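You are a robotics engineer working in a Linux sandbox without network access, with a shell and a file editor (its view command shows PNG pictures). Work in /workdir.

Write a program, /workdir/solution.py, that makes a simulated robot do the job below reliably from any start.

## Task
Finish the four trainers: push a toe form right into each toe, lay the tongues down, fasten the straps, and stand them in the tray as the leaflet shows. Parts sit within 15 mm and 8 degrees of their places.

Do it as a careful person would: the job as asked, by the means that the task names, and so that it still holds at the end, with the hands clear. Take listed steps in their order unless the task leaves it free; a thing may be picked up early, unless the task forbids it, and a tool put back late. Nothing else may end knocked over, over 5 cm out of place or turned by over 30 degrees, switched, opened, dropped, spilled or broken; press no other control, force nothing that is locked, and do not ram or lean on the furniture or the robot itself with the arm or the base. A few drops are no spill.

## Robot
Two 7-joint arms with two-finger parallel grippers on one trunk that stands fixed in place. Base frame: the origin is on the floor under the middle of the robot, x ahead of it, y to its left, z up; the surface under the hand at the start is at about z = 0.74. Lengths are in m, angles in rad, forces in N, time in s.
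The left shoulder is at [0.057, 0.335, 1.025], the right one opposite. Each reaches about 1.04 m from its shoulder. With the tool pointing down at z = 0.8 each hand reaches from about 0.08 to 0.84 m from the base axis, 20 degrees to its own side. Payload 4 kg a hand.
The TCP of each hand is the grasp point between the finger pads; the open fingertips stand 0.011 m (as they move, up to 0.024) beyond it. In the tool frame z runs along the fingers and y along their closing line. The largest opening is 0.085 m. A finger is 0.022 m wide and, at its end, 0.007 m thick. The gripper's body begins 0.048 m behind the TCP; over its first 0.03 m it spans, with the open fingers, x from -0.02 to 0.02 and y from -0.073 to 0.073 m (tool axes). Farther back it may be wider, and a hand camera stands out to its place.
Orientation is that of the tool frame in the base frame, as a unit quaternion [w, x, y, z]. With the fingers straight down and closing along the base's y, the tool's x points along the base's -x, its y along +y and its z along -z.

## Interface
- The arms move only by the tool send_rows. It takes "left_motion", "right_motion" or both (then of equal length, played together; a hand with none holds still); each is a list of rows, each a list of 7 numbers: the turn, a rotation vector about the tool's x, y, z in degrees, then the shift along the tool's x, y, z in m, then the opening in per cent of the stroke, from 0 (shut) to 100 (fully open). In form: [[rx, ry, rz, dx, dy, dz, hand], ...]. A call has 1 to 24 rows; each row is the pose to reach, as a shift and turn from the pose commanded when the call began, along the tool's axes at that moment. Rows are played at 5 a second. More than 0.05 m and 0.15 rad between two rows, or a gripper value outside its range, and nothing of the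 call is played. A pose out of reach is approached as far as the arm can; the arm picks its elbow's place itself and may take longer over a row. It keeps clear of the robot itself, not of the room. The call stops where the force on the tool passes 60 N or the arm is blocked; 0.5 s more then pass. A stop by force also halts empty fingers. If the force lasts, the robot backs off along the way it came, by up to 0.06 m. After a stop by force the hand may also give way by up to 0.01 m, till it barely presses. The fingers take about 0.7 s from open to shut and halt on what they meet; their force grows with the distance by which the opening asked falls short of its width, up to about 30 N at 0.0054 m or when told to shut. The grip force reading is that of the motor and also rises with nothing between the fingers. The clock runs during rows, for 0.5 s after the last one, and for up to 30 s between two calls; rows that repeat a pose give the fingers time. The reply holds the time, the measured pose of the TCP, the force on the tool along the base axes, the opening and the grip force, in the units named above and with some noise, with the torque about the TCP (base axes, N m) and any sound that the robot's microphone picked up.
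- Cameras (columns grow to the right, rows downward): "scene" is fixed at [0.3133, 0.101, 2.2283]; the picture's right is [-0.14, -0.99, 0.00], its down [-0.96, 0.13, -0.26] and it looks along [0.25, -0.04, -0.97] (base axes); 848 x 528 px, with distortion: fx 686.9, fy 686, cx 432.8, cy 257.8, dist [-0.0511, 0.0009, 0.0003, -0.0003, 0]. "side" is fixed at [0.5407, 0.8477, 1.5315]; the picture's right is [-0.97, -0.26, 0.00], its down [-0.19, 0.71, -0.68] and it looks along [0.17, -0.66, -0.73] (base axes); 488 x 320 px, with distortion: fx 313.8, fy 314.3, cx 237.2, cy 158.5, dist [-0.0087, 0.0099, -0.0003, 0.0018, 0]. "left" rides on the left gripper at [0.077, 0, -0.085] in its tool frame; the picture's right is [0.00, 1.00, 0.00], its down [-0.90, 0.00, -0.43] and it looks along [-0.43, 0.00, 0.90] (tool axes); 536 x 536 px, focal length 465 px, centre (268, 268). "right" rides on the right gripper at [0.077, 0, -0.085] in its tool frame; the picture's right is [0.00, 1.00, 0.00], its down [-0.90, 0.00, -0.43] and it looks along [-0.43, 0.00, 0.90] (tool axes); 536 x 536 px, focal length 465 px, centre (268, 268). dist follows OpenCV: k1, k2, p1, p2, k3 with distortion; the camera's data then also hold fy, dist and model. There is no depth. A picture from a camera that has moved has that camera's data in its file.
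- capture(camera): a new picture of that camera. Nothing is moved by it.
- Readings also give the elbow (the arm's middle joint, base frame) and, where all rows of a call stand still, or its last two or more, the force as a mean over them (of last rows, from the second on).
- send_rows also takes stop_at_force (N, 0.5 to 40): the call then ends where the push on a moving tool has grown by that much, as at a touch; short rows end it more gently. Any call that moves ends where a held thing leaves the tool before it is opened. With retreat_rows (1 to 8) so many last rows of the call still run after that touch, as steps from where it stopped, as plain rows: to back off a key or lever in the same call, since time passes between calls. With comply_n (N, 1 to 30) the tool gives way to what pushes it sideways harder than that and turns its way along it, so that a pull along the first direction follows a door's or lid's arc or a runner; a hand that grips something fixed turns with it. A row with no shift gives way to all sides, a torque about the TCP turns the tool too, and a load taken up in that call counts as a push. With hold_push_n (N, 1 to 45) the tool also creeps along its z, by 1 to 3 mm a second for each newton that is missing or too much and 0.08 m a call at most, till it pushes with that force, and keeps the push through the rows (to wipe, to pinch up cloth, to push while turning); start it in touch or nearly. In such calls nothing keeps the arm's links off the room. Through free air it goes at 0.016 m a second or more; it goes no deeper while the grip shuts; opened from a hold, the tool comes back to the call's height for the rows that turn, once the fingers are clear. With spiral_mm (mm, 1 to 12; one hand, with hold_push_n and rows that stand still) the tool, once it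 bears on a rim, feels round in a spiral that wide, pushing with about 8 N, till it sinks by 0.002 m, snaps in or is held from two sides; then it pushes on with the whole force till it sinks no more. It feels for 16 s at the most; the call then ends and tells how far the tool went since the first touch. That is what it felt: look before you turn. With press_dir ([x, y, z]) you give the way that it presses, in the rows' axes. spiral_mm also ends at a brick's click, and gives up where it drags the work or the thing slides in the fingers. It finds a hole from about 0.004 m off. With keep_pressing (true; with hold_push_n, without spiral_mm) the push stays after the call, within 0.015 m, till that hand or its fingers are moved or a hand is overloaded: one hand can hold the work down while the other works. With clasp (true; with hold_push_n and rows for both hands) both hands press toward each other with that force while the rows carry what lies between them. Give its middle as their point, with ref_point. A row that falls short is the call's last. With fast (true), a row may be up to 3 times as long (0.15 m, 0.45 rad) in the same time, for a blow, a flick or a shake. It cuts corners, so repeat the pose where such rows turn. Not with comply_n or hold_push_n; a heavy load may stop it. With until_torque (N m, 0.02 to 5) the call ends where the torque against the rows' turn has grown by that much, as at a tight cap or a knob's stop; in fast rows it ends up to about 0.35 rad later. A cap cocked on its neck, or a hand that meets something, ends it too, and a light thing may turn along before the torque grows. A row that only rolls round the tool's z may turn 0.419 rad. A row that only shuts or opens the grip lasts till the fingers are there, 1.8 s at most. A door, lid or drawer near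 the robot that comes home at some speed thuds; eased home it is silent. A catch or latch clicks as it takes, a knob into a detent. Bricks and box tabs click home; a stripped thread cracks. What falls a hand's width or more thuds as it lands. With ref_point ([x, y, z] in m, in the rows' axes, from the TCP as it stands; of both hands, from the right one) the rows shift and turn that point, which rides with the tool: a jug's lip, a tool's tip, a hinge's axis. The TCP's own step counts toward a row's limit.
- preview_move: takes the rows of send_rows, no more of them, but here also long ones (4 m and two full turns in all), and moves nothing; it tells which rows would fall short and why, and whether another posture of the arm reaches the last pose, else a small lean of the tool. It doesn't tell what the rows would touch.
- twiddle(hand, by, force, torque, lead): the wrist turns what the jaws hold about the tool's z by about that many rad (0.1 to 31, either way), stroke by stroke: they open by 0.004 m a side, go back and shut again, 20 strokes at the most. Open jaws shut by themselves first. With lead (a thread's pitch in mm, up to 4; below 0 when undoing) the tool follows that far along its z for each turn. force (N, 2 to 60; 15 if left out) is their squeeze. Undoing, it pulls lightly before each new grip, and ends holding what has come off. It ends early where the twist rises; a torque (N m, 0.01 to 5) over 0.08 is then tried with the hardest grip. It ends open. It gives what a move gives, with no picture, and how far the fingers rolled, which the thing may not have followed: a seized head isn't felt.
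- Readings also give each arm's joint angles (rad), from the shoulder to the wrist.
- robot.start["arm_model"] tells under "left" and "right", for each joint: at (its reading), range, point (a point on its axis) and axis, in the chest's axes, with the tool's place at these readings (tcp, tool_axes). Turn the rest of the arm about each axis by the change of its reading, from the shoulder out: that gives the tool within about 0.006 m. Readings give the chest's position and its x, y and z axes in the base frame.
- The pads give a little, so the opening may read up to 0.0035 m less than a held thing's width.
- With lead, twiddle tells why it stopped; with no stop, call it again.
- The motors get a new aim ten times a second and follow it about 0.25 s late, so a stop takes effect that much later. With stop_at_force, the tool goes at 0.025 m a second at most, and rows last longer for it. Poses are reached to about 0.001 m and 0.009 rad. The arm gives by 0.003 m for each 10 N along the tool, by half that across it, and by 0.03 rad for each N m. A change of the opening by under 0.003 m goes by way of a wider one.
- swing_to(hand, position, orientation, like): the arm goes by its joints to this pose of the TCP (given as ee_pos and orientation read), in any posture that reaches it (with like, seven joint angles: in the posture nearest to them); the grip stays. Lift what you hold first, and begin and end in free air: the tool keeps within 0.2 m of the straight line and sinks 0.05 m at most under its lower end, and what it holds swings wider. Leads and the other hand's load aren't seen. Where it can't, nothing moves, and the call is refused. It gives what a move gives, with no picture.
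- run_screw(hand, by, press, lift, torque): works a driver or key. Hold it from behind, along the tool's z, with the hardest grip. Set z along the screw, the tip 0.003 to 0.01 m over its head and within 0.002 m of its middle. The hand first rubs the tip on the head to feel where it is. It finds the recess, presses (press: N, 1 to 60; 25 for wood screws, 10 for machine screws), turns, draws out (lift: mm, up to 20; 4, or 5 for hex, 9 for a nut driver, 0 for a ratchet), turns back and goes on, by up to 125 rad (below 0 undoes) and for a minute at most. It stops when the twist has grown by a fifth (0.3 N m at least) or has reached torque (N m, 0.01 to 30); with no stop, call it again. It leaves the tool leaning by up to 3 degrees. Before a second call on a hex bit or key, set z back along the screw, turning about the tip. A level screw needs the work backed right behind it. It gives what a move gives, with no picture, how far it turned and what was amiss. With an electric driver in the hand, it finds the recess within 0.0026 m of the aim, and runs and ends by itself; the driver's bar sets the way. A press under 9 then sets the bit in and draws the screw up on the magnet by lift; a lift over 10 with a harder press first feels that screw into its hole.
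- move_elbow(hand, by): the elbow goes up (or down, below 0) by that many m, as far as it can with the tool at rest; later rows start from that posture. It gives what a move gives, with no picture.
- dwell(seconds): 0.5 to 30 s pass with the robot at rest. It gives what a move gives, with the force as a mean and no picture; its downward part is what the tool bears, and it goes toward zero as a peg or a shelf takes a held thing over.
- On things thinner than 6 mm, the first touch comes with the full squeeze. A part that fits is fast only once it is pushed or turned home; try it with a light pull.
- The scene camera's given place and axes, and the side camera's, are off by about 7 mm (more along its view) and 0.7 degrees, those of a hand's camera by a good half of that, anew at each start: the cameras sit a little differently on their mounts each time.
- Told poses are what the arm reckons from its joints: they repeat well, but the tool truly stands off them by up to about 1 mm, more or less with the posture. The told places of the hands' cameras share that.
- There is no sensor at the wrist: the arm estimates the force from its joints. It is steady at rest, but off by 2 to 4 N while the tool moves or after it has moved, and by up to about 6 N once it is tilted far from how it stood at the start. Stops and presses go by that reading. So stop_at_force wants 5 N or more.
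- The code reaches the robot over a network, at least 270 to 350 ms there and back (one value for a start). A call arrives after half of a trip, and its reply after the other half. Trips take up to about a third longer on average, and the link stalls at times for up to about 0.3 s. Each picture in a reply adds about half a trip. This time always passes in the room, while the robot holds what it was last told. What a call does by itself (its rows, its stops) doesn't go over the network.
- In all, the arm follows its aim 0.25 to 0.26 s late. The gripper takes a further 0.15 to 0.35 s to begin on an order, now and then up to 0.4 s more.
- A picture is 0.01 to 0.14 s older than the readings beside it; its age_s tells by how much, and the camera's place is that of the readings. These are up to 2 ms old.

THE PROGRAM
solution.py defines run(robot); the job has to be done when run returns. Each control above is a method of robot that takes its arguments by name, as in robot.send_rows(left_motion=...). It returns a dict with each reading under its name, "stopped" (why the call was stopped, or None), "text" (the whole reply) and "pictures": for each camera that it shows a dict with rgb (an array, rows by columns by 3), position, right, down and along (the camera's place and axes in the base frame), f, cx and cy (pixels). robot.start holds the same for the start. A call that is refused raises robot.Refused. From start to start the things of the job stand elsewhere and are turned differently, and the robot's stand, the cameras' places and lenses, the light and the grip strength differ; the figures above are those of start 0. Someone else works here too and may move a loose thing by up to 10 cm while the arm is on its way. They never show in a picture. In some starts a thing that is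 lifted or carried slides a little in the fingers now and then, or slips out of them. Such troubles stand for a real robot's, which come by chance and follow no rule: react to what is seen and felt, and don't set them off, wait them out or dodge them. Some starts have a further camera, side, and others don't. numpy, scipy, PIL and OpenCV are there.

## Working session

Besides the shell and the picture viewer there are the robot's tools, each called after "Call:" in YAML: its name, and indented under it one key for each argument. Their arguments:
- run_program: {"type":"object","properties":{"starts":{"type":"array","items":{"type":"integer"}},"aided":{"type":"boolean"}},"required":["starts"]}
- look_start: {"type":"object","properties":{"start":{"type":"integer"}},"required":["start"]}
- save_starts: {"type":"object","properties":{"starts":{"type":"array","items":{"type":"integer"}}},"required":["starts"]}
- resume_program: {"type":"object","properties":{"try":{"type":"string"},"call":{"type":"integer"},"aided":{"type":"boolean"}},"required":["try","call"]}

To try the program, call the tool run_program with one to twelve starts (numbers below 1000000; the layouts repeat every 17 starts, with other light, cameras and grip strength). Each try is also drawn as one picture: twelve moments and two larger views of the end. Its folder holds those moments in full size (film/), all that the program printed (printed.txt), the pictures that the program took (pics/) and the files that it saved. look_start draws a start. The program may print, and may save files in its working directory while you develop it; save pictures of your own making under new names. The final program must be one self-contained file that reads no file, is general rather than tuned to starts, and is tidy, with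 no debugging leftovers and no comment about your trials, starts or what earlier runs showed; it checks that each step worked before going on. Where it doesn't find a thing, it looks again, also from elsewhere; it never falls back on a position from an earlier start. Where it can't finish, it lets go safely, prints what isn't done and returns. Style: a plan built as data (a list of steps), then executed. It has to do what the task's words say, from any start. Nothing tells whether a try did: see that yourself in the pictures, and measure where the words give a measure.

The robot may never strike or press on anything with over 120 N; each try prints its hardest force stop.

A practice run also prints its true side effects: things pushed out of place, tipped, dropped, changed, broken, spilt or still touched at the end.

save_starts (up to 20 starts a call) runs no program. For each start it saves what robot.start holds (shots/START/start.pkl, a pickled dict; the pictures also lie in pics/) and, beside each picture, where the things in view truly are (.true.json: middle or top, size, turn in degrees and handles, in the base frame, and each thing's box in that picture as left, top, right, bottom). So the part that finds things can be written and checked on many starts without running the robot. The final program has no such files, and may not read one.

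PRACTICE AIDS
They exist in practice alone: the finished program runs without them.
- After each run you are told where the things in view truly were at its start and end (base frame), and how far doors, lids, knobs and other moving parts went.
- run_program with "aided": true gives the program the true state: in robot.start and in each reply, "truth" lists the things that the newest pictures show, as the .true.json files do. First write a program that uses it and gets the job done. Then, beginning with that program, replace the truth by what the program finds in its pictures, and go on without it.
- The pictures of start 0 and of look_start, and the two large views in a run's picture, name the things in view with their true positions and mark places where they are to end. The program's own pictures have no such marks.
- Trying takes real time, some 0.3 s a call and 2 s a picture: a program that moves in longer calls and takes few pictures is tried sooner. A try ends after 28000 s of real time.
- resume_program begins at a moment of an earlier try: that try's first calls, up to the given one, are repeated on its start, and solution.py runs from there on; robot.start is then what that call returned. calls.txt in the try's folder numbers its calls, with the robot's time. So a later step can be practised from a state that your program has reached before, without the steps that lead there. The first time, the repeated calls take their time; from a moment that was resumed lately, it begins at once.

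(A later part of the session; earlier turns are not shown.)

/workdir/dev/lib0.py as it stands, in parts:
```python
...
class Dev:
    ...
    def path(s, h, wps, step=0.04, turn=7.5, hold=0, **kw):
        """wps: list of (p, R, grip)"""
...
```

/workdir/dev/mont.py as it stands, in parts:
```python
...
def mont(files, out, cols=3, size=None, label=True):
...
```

```bash
cd /workdir; ls dev runs; cat dev/lib0.py
```

```text
dev:
cal.py
e1.py
e2.py
e3.py
e4.py
e5.py
e6.py
e7.py
geo.py
last.sh
lib0.py
mont.py
views9.pkl

runs:
002_start0
003_start0
004_start9
005_start5
006_start5
007_start5
008_start10
008_start12
008_start21
008_start24
008_start32
008_start40
import math, pickle, json
import numpy as np
import cv2
from scipy.spatial.transform import Rotation as Rot

DOWN = np.diag([-1.0, 1.0, -1.0])
CAM_P = np.array([0.077, 0, -0.085])
def rx(d): return Rot.from_euler('x', d, degrees=True).as_matrix()
def ry(d): return Rot.from_euler('y', d, degrees=True).as_matrix()
def rz(d): return Rot.from_euler('z', d, degrees=True).as_matrix()
def q2R(q): return Rot.from_quat([q[1], q[2], q[3], q[0]]).as_matrix()
def R2q(R):
    q = Rot.from_matrix(R).as_quat(); return [float(q[3]), float(q[0]), float(q[1]), float(q[2])]
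def V(*a): return np.array(a, float)
def tool(yaw=0, pitch=0, roll=0):
    """pitch>0: fingers lean forward (along heading); roll>0: fingers lean to the left"""
    return rz(yaw) @ rx(roll) @ ry(-pitch) @ DOWN
def view_pose(target, dist, yaw, elev, flip=False):
    """camera looks at target from dist along heading yaw, elev deg below horizontal"""
    R = tool(yaw, 90 - elev + 25.5) @ rz(180) if flip else tool(yaw, 90 - elev - 25.5)
    along = R @ V(-0.431, 0, 0.902)
    return np.asarray(target) - dist * along - R @ CAM_P, R

MODEL0 = {'arm_model': {'left': {'at': [-0.57561, 0.56165, -1.17914, 1.59453, 0.52849, 1.34443, 2.47069], 'range': [[-3.05433, 3.05433], [-2.19911, 2.19911], [-3.05433, 3.05433], [0.03491, 2.53073], [-3.05433, 3.05433], [-2.04204, 2.04204], [-3.05433, 3.05433]], 'point': [[0.06, 0.33, -0.1284], [0.0571, 0.3345, 0.0], [0.1476, 0.4008, 0.1781], [0.2387, 0.4571, 0.3593], [0.395, 0.326, 0.3159], [0.4757, 0.2616, 0.2922], [0.4757, 0.2613, 0.1248]], 'axis': [[0.0, 0.0, -1.0], [-0.5444, 0.8388, 0.0], [0.4467, 0.2899, 0.8464], [0.4484, 0.7461, -0.4922], [0.7634, -0.6062, -0.2233], [0.6217, 0.7832, -0.0008], [0.0004, -0.0013, -1.0]], 'slides': [False, False, False, False, False, False, False], 'tcp': [0.4757, 0.2611, -0.0173], 'tool_axes': [[-1.0, 0.0001, -0.0004], [0.0001, 1.0, -0.0013], [0.0004, -0.0013, -1.0]]}, 'right': {'at': [-0.02723, 0.55519, -0.70023, 1.28439, 0.34872, 1.42087, 2.49146], 'range': [[-3.05433, 3.05433], [-2.19911, 2.19911], [-3.05433, 3.05433], [0.03491, 2.53073], [-3.05433, 3.05433], [-2.04204, 2.04204], [-3.05433, 3.05433]], 'point': [[0.06, -0.33, -0.1284], [0.0599, -0.3354, 0.0], [0.1705, -0.3448, 0.1788], [0.278, -0.3428, 0.3597], [0.4391, -0.2134, 0.3314], [0.5225, -0.1501, 0.3158], [0.5226, -0.1494, 0.1484]], 'axis': [[0.0,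 0.0, 1.0], [0.0272, 0.9996, 0.0], [-0.5269, 0.0143, -0.8498], [-0.5266, 0.7793, 0.3396], [-0.7888, -0.5969, 0.1466], [-0.6032, 0.7976, 0.0018], [-0.0012, -0.0031, 1.0]], 'slides': [False, False, False, False, False, False, False], 'tcp': [0.5228, -0.149, 0.0063], 'tool_axes': [[-1.0, 0.0027, -0.0012], [0.0027, 1.0, 0.0031], [0.0012, 0.0031, -1.0]]}}, 'chest axes': [[1.0, -0.0004, 0.0], [0.0004, 1.0, 0.0], [0.0, 0.0, 1.0]], 'chest position': [-0.0001, -0.0, 1.0249]}
class Kin:
    def __init__(s, start, hand):
        m = start['arm_model'][hand]
        s.at = np.array(m['at']); s.rng = np.array(m['range'])
        C = np.array(start['chest axes']).T; c = np.array(start['chest position'])
        s.pt = np.array(m['point']) @ C.T + c
        s.ax = np.array(m['axis']) @ C.T
        s.ax /= np.linalg.norm(s.ax, axis=1)[:, None]
        s.tcp = C @ np.array(m['tcp']) + c
        s.R = C @ np.array(m['tool_axes']).T
    def fk(s, q):
        R = np.eye(3); t = np.zeros(3); P = []; A = []
        Rs = Rot.from_rotvec(s.ax * (np.asarray(q) - s.at)[:, None]).as_matrix()
        for i in range(7):
            P.append(R @ s.pt[i] + t); A.append(R @ s.ax[i])
            t = t + R @ (s.pt[i] - Rs[i] @ s.pt[i]); R = R @ Rs[i]
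        return R @ s.tcp + t, R @ s.R, np.array(P), np.array(A)
    def ik(s, p, R, q0, n=100):
        q = np.array(q0, float)
        for _ in range(n):
            pp, RR, P, A = s.fk(q)
            e = np.r_[p - pp, 0.3 * Rot.from_matrix(R @ RR.T).as_rotvec()]
            if np.linalg.norm(e) < 2e-4: break
            J = np.vstack([np.cross(A, pp - P).T, 0.3 * A.T])
            dq = J.T @ np.linalg.solve(J @ J.T + 1e-4 * np.eye(6), e)
            q = np.clip(q + dq * min(1, 0.2 / np.abs(dq).max()), s.rng[:, 0], s.rng[:, 1])
        return q, np.linalg.norm(e)
    def postures(s, p, R):
        w = p - 0.31 * R[:, 2] - s.pt[1]
        az = math.atan2(w[1], w[0]); sg = np.sign(s.ax[0, 2]); out = []
        for sw in (-1.0, -0.5, 0.0, 0.5, 1.0):
            for q5, q6 in ((0, 1.2), (2.6, -1.2), (-2.6, -1.2)):
                q = np.array([sg * az + 0.7 * sw, 0.8, sw * (1 if sg < 0 else -1) * -1 * (-1 if sg > 0 else 1), 1.1, q5, q6, 0.0])
                RR = s.fk(q)[1]; A = s.fk(q)[3]
                q[6] = math.atan2(np.cross(RR[:, 0], R[:, 0]) @ A[6], RR[:, 0] @ R[:, 0])
                q, e = s.ik(p, R, np.clip(q, s.rng[:, 0], s.rng[:, 1]), 40)
                if e < 5e-4: out.append(q)
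        return out

class Dev:
    def __init__(s, robot):
        s.r = robot; s.last = robot.start; s.n = 0; s.cmd = {}; s.grip = {}
        s.log = []; s.kin = {h: Kin(robot.start if 'arm_model' in robot.start else MODEL0, h) for h in ('left', 'right')}
        for h in ('left', 'right'):
            s.cmd[h] = s.pose(h)
            s.grip[h] = 0 if s.last[h + '_gripper_force'] > 5 else min(100, s.last[h + '_finger_gap'] / 0.085 * 100)
        s.truth = {}
        s.note(robot.start)
    def note(s, rep):
        if rep.get('truth'):
            s.things = rep['truth']['things'] if isinstance(rep['truth'], dict) and 'things' in rep['truth'] else rep['truth']
            for t in s.things:
                if isinstance(t, dict): s.truth[t['name']] = t
    def pose(s, h): return np.array(s.last[h + '_ee_pos']), q2R(s.last[h + '_orientation'])
    def force(s, h): return np.array(s.last[h + '_contact_force'])
    def show(s, h, tag=''):
        p, R = s.pose(h); L = s.last
        print(f"{tag} t={L['t']:.1f} {h} p={np.round(p,4)} err={np.round((p-s.cmd[h][0])*1000,1)} rerr={np.degrees(Rot.from_matrix(R@s.cmd[h][1].T).magnitude()):.1f} F={L[h+'_contact_force']} gap={L[h+'_finger_gap']} g={L[h+'_gripper_force']} stop={L['stopped']}", [l for l in L['text'].split('\n') if not l.startswith(('left_', 'right_', 'chest', 't:', 'stops so')) and 'joints allow' not in l])
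    def path(s, h, wps, step=0.04, turn=7.5, hold=0, **kw):
        """wps: list of (p, R, grip)"""
        p0, R0 = s.cmd[h]; g0 = s.grip[h]; poses = []
        for p, R, g in wps:
            p = p0 if p is None else np.asarray(p, float); R = R0 if R is None else R; g = g0 if g is None else g
            rv = Rot.from_matrix(R0.T @ R).as_rotvec()
            n = max(1, math.ceil(np.linalg.norm(p - p0) / step), math.ceil(np.degrees(np.linalg.norm(rv)) / turn))
            for i in range(1, n + 1):
                poses.append((p0 + (p - p0) * i / n, R0 @ Rot.from_rotvec(rv * i / n).as_matrix(), g))
            p0, R0, g0 = p, R, g
        poses += [poses[-1]] * hold
        for k in range(0, len(poses), 24):
            pc, Rc = s.cmd[h]; ch = poses[k:k + 24]
            rows = [[*map(float, Rot.from_matrix(Rc.T @ R).as_rotvec(degrees=True)), *map(float, Rc.T @ (p - pc)), float(g)] for p, R, g in ch]
            s.last = s.r.send_rows(**{h + '_motion': rows}, **kw); s.note(s.last)
            s.grip[h] = ch[-1][2]
            if s.last['stopped']:
                s.cmd[h] = s.pose(h); break
            s.cmd[h] = ch[-1][:2]
            if np.linalg.norm(s.pose(h)[0] - s.cmd[h][0]) > 0.004 + 0.0004 * np.linalg.norm(s.force(h)):
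                print('   SHORT', np.round(s.pose(h)[0] - s.cmd[h][0], 4), [l for l in s.last['text'].split('\n') if not l.startswith(('left_', 'right_', 'chest', 't:'))])
                s.cmd[h] = s.pose(h); break
        return s.last
    def go(s, h, p=None, R=None, g=None, **kw): return s.path(h, [(p, R, g)], **kw)
    def snap(s, cam, tag=''):
        rep = s.r.capture(camera=cam); s.note(rep)
        pickle.dump(rep, open(f'snap_{s.n:03d}_{tag or cam}.pkl', 'wb')); s.n += 1
        return rep['pictures'][cam]
    def solve(s, h, p, R, q0=None):
        K = s.kin[h]; best = None
        q0 = np.array(s.last[h + '_joint angles']) if q0 is None else q0
        for q in K.postures(p, R):
            P = K.fk(q)[2]
            m = np.minimum(q - K.rng[:, 0], K.rng[:, 1] - q)
            c = np.sum(np.maximum(0, 0.5 - m) ** 2) * 20 + 0.03 * np.sum((q - q0) ** 2) + 100 * max(0, -0.38 - P[3, 1]) + 100 * max(0, 1.0 - P[3, 2]) - 3 * P[3, 2]
            if best is None or c < best[0]: best = (c, q)
        return None if best is None else best[1]
    def swing(s, h, p, R):
        q = s.solve(h, p, R)
        if q is None: print('   no IK', np.round(p, 3)); return False
        try:
            s.last = s.r.swing_to(hand=h, position=[float(v) for v in p], orientation=R2q(R), like=[float(v) for v in q])
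        except s.r.Refused as e:
            print('   refused', e); return False
        s.cmd[h] = (np.array(p), R) if not s.last['stopped'] else s.pose(h)
        print('   like', np.round(q, 2), 'got', np.round(s.last[h + '_joint angles'], 2), 'fk err', np.round(1000 * (s.kin[h].fk(s.last[h + '_joint angles'])[0] - s.pose(h)[0]), 1))
        return True
    def frame(s, name, near=None):
        ts = [t for t in s.things if t['name'] == name] or [s.truth[name]]
        t = ts[0] if near is None else min(ts, key=lambda t: np.linalg.norm(np.array(t['centre'][:2]) - near[:2]))
        return V(t['centre'][0], t['centre'][1], 0.74), rz(t['yaw'] + 90), t
    def rel(s, shoe, tag=''):
        o, S, t = s.frame(shoe + ' trainer'); f = s.frame('toe form', o)[2]
        parts = {k['name'][len(shoe) + 1:]: k['now'] for k in s.things if k['name'].startswith(shoe) and 'now' in k}
        print('     ', tag, 'shoe', t['centre'], t['yaw'], t['tilt'], 'form', np.round(S.T @ (np.array(f['centre']) - o) * 1000), f['yaw'] - t['yaw'], f['tilt'], [parts.get(k) for k in ('tongue', 'strap', 'strap end', 'inner collar', 'outer collar')])
def ext(gap): return 0.011 + math.sqrt(0.05715 ** 2 - (gap / 2 - 0.005) ** 2) * 0.95 - 0.0431 * 0.95
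def mm(*a): return np.array(a, float) / 1000
FLIP = rz(180)
```

```bash
cd /workdir; cat dev/geo.py dev/mont.py dev/e7.py dev/last.sh; ls runs/008_start12 runs/008_start12/pics
```

```text
import numpy as np, cv2, pickle
def ray(c,u,v):
    K=np.array([[c['f'],0,c['cx']],[0,c.get('fy',c['f']),c['cy']],[0,0,1]])
    xy=cv2.undistortPoints(np.array([[[u,v]]],float),K,np.array(c.get('dist',[0,0,0,0,0]),float))[0,0]
    d=xy[0]*np.array(c['right'])+xy[1]*np.array(c['down'])+np.array(c['along'])
    return np.array(c['position']),d/np.linalg.norm(d)
def onz(c,u,v,z):
    o,d=ray(c,u,v); return o+d*(z-o[2])/d[2]
def tri(obs):
    A=np.zeros((3,3));b=np.zeros(3)
    for c,u,v in obs:
        o,d=ray(c,u,v);M=np.eye(3)-np.outer(d,d);A+=M;b+=M@o
    return np.linalg.solve(A,b)
def proj(c,P):
    P=np.asarray(P,float)-np.array(c['position'])
    z=P@np.array(c['along']);x=P@np.array(c['right'])/z;y=P@np.array(c['down'])/z
    if 'dist' in c:
        k1,k2,p1,p2,k3=c['dist'];r2=x*x+y*y;f=1+k1*r2+k2*r2**2+k3*r2**3
        x,y=x*f+2*p1*x*y+p2*(r2+2*x*x),y*f+p1*(r2+2*y*y)+2*p2*x*y
    return np.stack([c['f']*x+c['cx'],c.get('fy',c['f'])*y+c['cy']],-1)
def ortho(c,O,U,W,ur,wr,s=4,grid=10,gain=1.0):
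    """plane through O with axes U (right), W (up); ranges in mm"""
    u=np.arange(ur[0],ur[1],1/s);w=np.arange(wr[1],wr[0],-1/s)
    P=np.array(O)+u[None,:,None]*np.array(U)/1000+w[:,None,None]*np.array(W)/1000
    uv=(proj(c,P)-0.5).astype(np.float32)
    im=cv2.remap(c['rgb'][:,:,::-1].copy(),uv[...,0],uv[...,1],cv2.INTER_CUBIC)
    im=(255*(im/255.)**(1/gain)).astype(np.uint8)
    ov=im.copy()
    if grid:
        for a in range(-(-ur[0]//grid)*grid,ur[1],grid):
            X=int((a-ur[0])*s);cv2.line(ov,(X,0),(X,9999),(0,0,255) if a%50==0 else (0,200,255),1)
        for a in range(-(-wr[0]//grid)*grid,wr[1],grid):
            Y=int((wr[1]-a)*s);cv2.line(ov,(0,Y),(9999,Y),(0,0,255) if a%50==0 else (0,200,255),1)
        im=cv2.addWeighted(im,0.65,ov,0.35,0)
        for a in range(-(-ur[0]//20)*20,ur[1],20): cv2.putText(im,str(a),(int((a-ur[0])*s)-10,12),0,0.4,(0,255,255),1)
        for a in range(-(-wr[0]//20)*20,wr[1],20): cv2.putText(im,str(a),(0,int((wr[1]-a)*s)+4),0,0.4,(0,255,255),1)
    return im
import sys, cv2, numpy as np, glob
def mont(files, out, cols=3, size=None, label=True):
    ims=[]
    for f in files:
        im=cv2.imread(f) if isinstance(f,str) else f.copy()
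        if size: im=cv2.resize(im,(size,int(size*im.shape[0]/im.shape[1])),interpolation=cv2.INTER_AREA if size<im.shape[1] else cv2.INTER_CUBIC)
        if label and isinstance(f,str): cv2.putText(im,f.split('/')[-1][:-4],(4,16),0,0.55,(0,0,255),2)
        ims.append(im)
    H=max(i.shape[0] for i in ims);W=max(i.shape[1] for i in ims)
    ims=[np.pad(i,((0,H-i.shape[0]),(0,W-i.shape[1]),(0,0))) for i in ims]
    while len(ims)%cols: ims.append(np.zeros_like(ims[0]))
    cv2.imwrite(out,np.vstack([np.hstack(ims[i:i+cols]) for i in range(0,len(ims),cols)]))
if __name__=='__main__':
    mont(sys.argv[4:],sys.argv[1],int(sys.argv[2]),int(sys.argv[3]) or None)

def run(robot):
    d = Dev(robot); log = []
    def cam(x, y, z, el, yaw=0):
        R = tool(yaw, 115.5 - el) @ FLIP
        return V(x, y, z) - R @ CAM_P, R
    def go(h, p, R):
        a = (h, d.last[h + '_joint angles'], d.cmd[h], (p, R)); d.go(h, p, R); log.append(a + (d.last[h + '_joint angles'], d.last['text']))
    d.swing('left', *cam(0.68, 0.46, 1.29, 82)); d.snap('left', 'surv')
    d.swing('right', *cam(0.68, -0.27, 1.29, 82)); d.snap('right', 'surv')
    for h, sg in (('left', 1), ('right', -1)):
        go(h, *cam(0.60, 0.08 + 0.04 * sg, 1.27, 72)); d.snap(h, 'tray')
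        if sg > 0: go(h, *cam(0.38, 0.12, 1.10, 55)); d.snap(h, 'label')
        for t in list(d.things):
            if t['centre'][1] * sg < 0: continue
            o = V(*t['centre'][:2], 0.74)
            if t['name'].endswith('trainer'):
                S = rz(t['yaw'] + 90); y = np.clip(t['yaw'] + 90, -30, 60 if sg > 0 else 0)
                p = o + S @ mm(-30, 0, 230); p[1] = max(p[1], -0.38)
                go(h, p, tool(y, 20) @ FLIP); d.snap(h, 'shoe')
        for t in list(d.things):
            if t['centre'][1] * sg > 0 and t['name'] == 'toe form':
                o = V(*t['centre'][:2], 0.76); o[1] = max(o[1], -0.38)
                go(h, *view_pose(o, 0.32, 0, 85 if o[0] < 0.9 else 68, True)); d.snap(h, 'form')
        go(h, *cam(0.45, 0.33 * sg, 1.2, 90))
    pickle.dump(log, open('jl.pkl', 'wb'))
    print(' ' * 1500 + '.')
#!/bin/bash
# last.sh cols size : prints the newest run's log, makes v/a.png of its snaps
cd /workdir; R=$(ls -d runs/* | tail -1); date +%T; echo $R; grep -v '^ *\.$' $R/printed.txt | grep -v '  like ' | sed 's/stop=None//;s/ p=\[[^]]*\]//;s/ rerr=[0-9.]*//' | cut -c1-230
python3 - <<PY
import sys; sys.path.insert(0,'dev')
from mont import *
import pickle
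ims=[]
for f in sorted(glob.glob('$R/snap_*.pkl')):
    im=list(pickle.load(open(f,'rb'))['pictures'].values())[0]['rgb'][:,:,::-1]
    im=(255*(im/255)**0.75).astype(np.uint8).copy()
    cv2.putText(im,f.split('snap_')[-1][:-4],(5,30),0,1,(0,0,255),2); ims.append(im)
if ims: mont(ims,'v/a.png',${1:-4},${2:-400})
PY
runs/008_start12:
calls.txt
film
film.png
jl.pkl
pics
printed.txt
snap_000_surv.pkl
snap_001_surv.pkl
snap_002_tray.pkl
snap_003_label.pkl
snap_004_shoe.pkl
snap_005_shoe.pkl
snap_006_form.pkl
snap_007_form.pkl
snap_008_tray.pkl
snap_009_shoe.pkl
snap_010_shoe.pkl
snap_011_form.pkl
snap_012_form.pkl
solution.py

runs/008_start12/pics:
000_left.json
000_left.png
000_right.json
000_right.png
000_scene.json
000_scene.png
000_side.json
000_side.png
003_left.json
003_left.png
006_right.json
006_right.png
008_left.json
008_left.png
011_left.json
011_left.png
013_left.json
013_left.png
016_left.json
016_left.png
018_left.json
018_left.png
021_left.json
021_left.png
025_right.json
025_right.png
027_right.json
027_right.png
030_right.json
030_right.png
032_right.json
032_right.png
035_right.json
035_right.png
```

```bash
cd /workdir; python3 dev/mont.py v/a.png 5 380 $(ls runs/008_start12/pics/0*.png | grep -v '000_[lr]' ) && echo ok
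```

```text
ok
```

View /workdir/v/a.png

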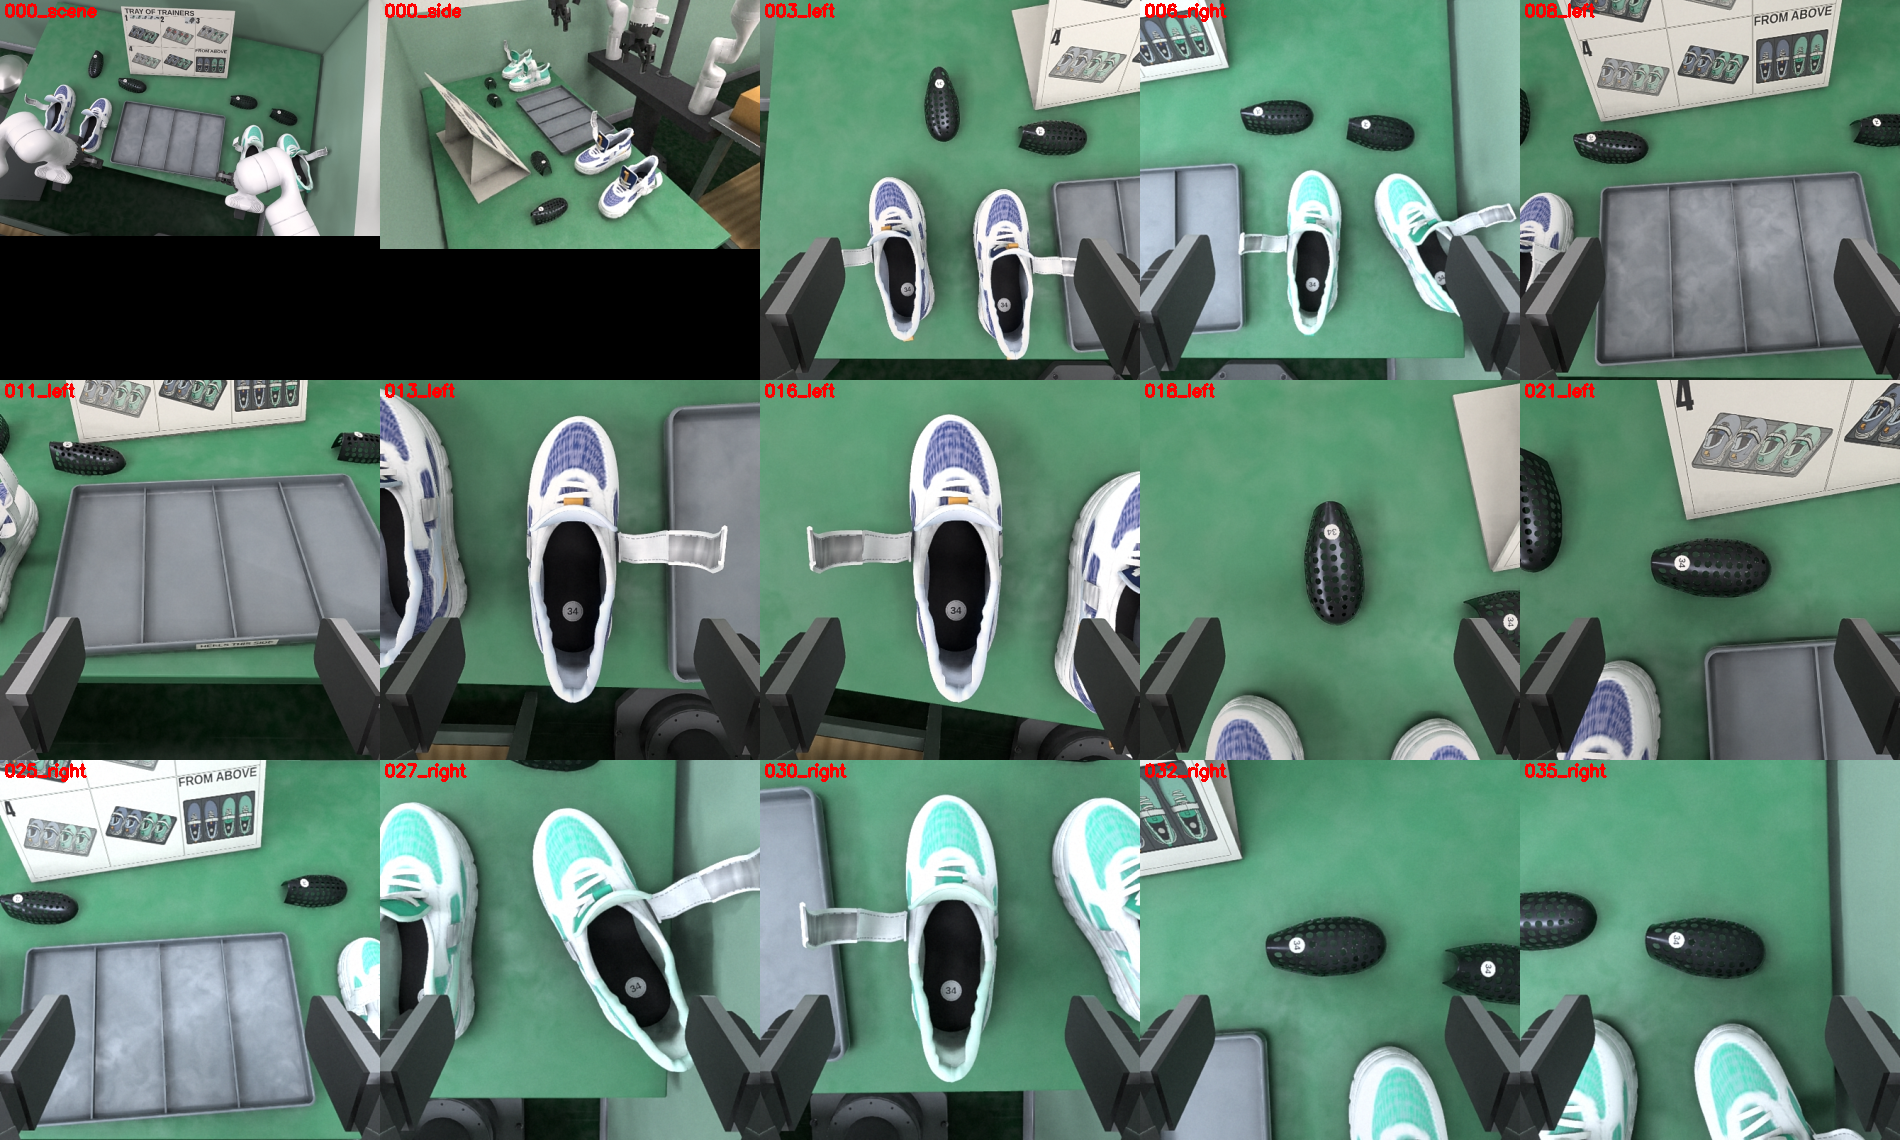

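```bash
cd /workdir; python3 - <<'PY'
import sys; sys.path.insert(0,'dev')
from mont import *
import pickle
ims=[]
for s in (10,21,24,32,40):
    fs=sorted(glob.glob(f'runs/008_start{s}/snap_*.pkl'))
    sel=[fs[0],fs[1],fs[2],fs[3]]+[f for f in fs if 'shoe' in f][-2:]
    for f in sel:
        im=list(pickle.load(open(f,'rb'))['pictures'].values())[0]['rgb'][:,:,::-1].copy()
        cv2.putText(im,f'{s} '+f.split('snap_')[-1][:-4],(5,30),0,1,(0,0,255),2); ims.append(im)
mont(ims,'v/a.png',6,320)
print('ok')
PY
```

```text
ok
```

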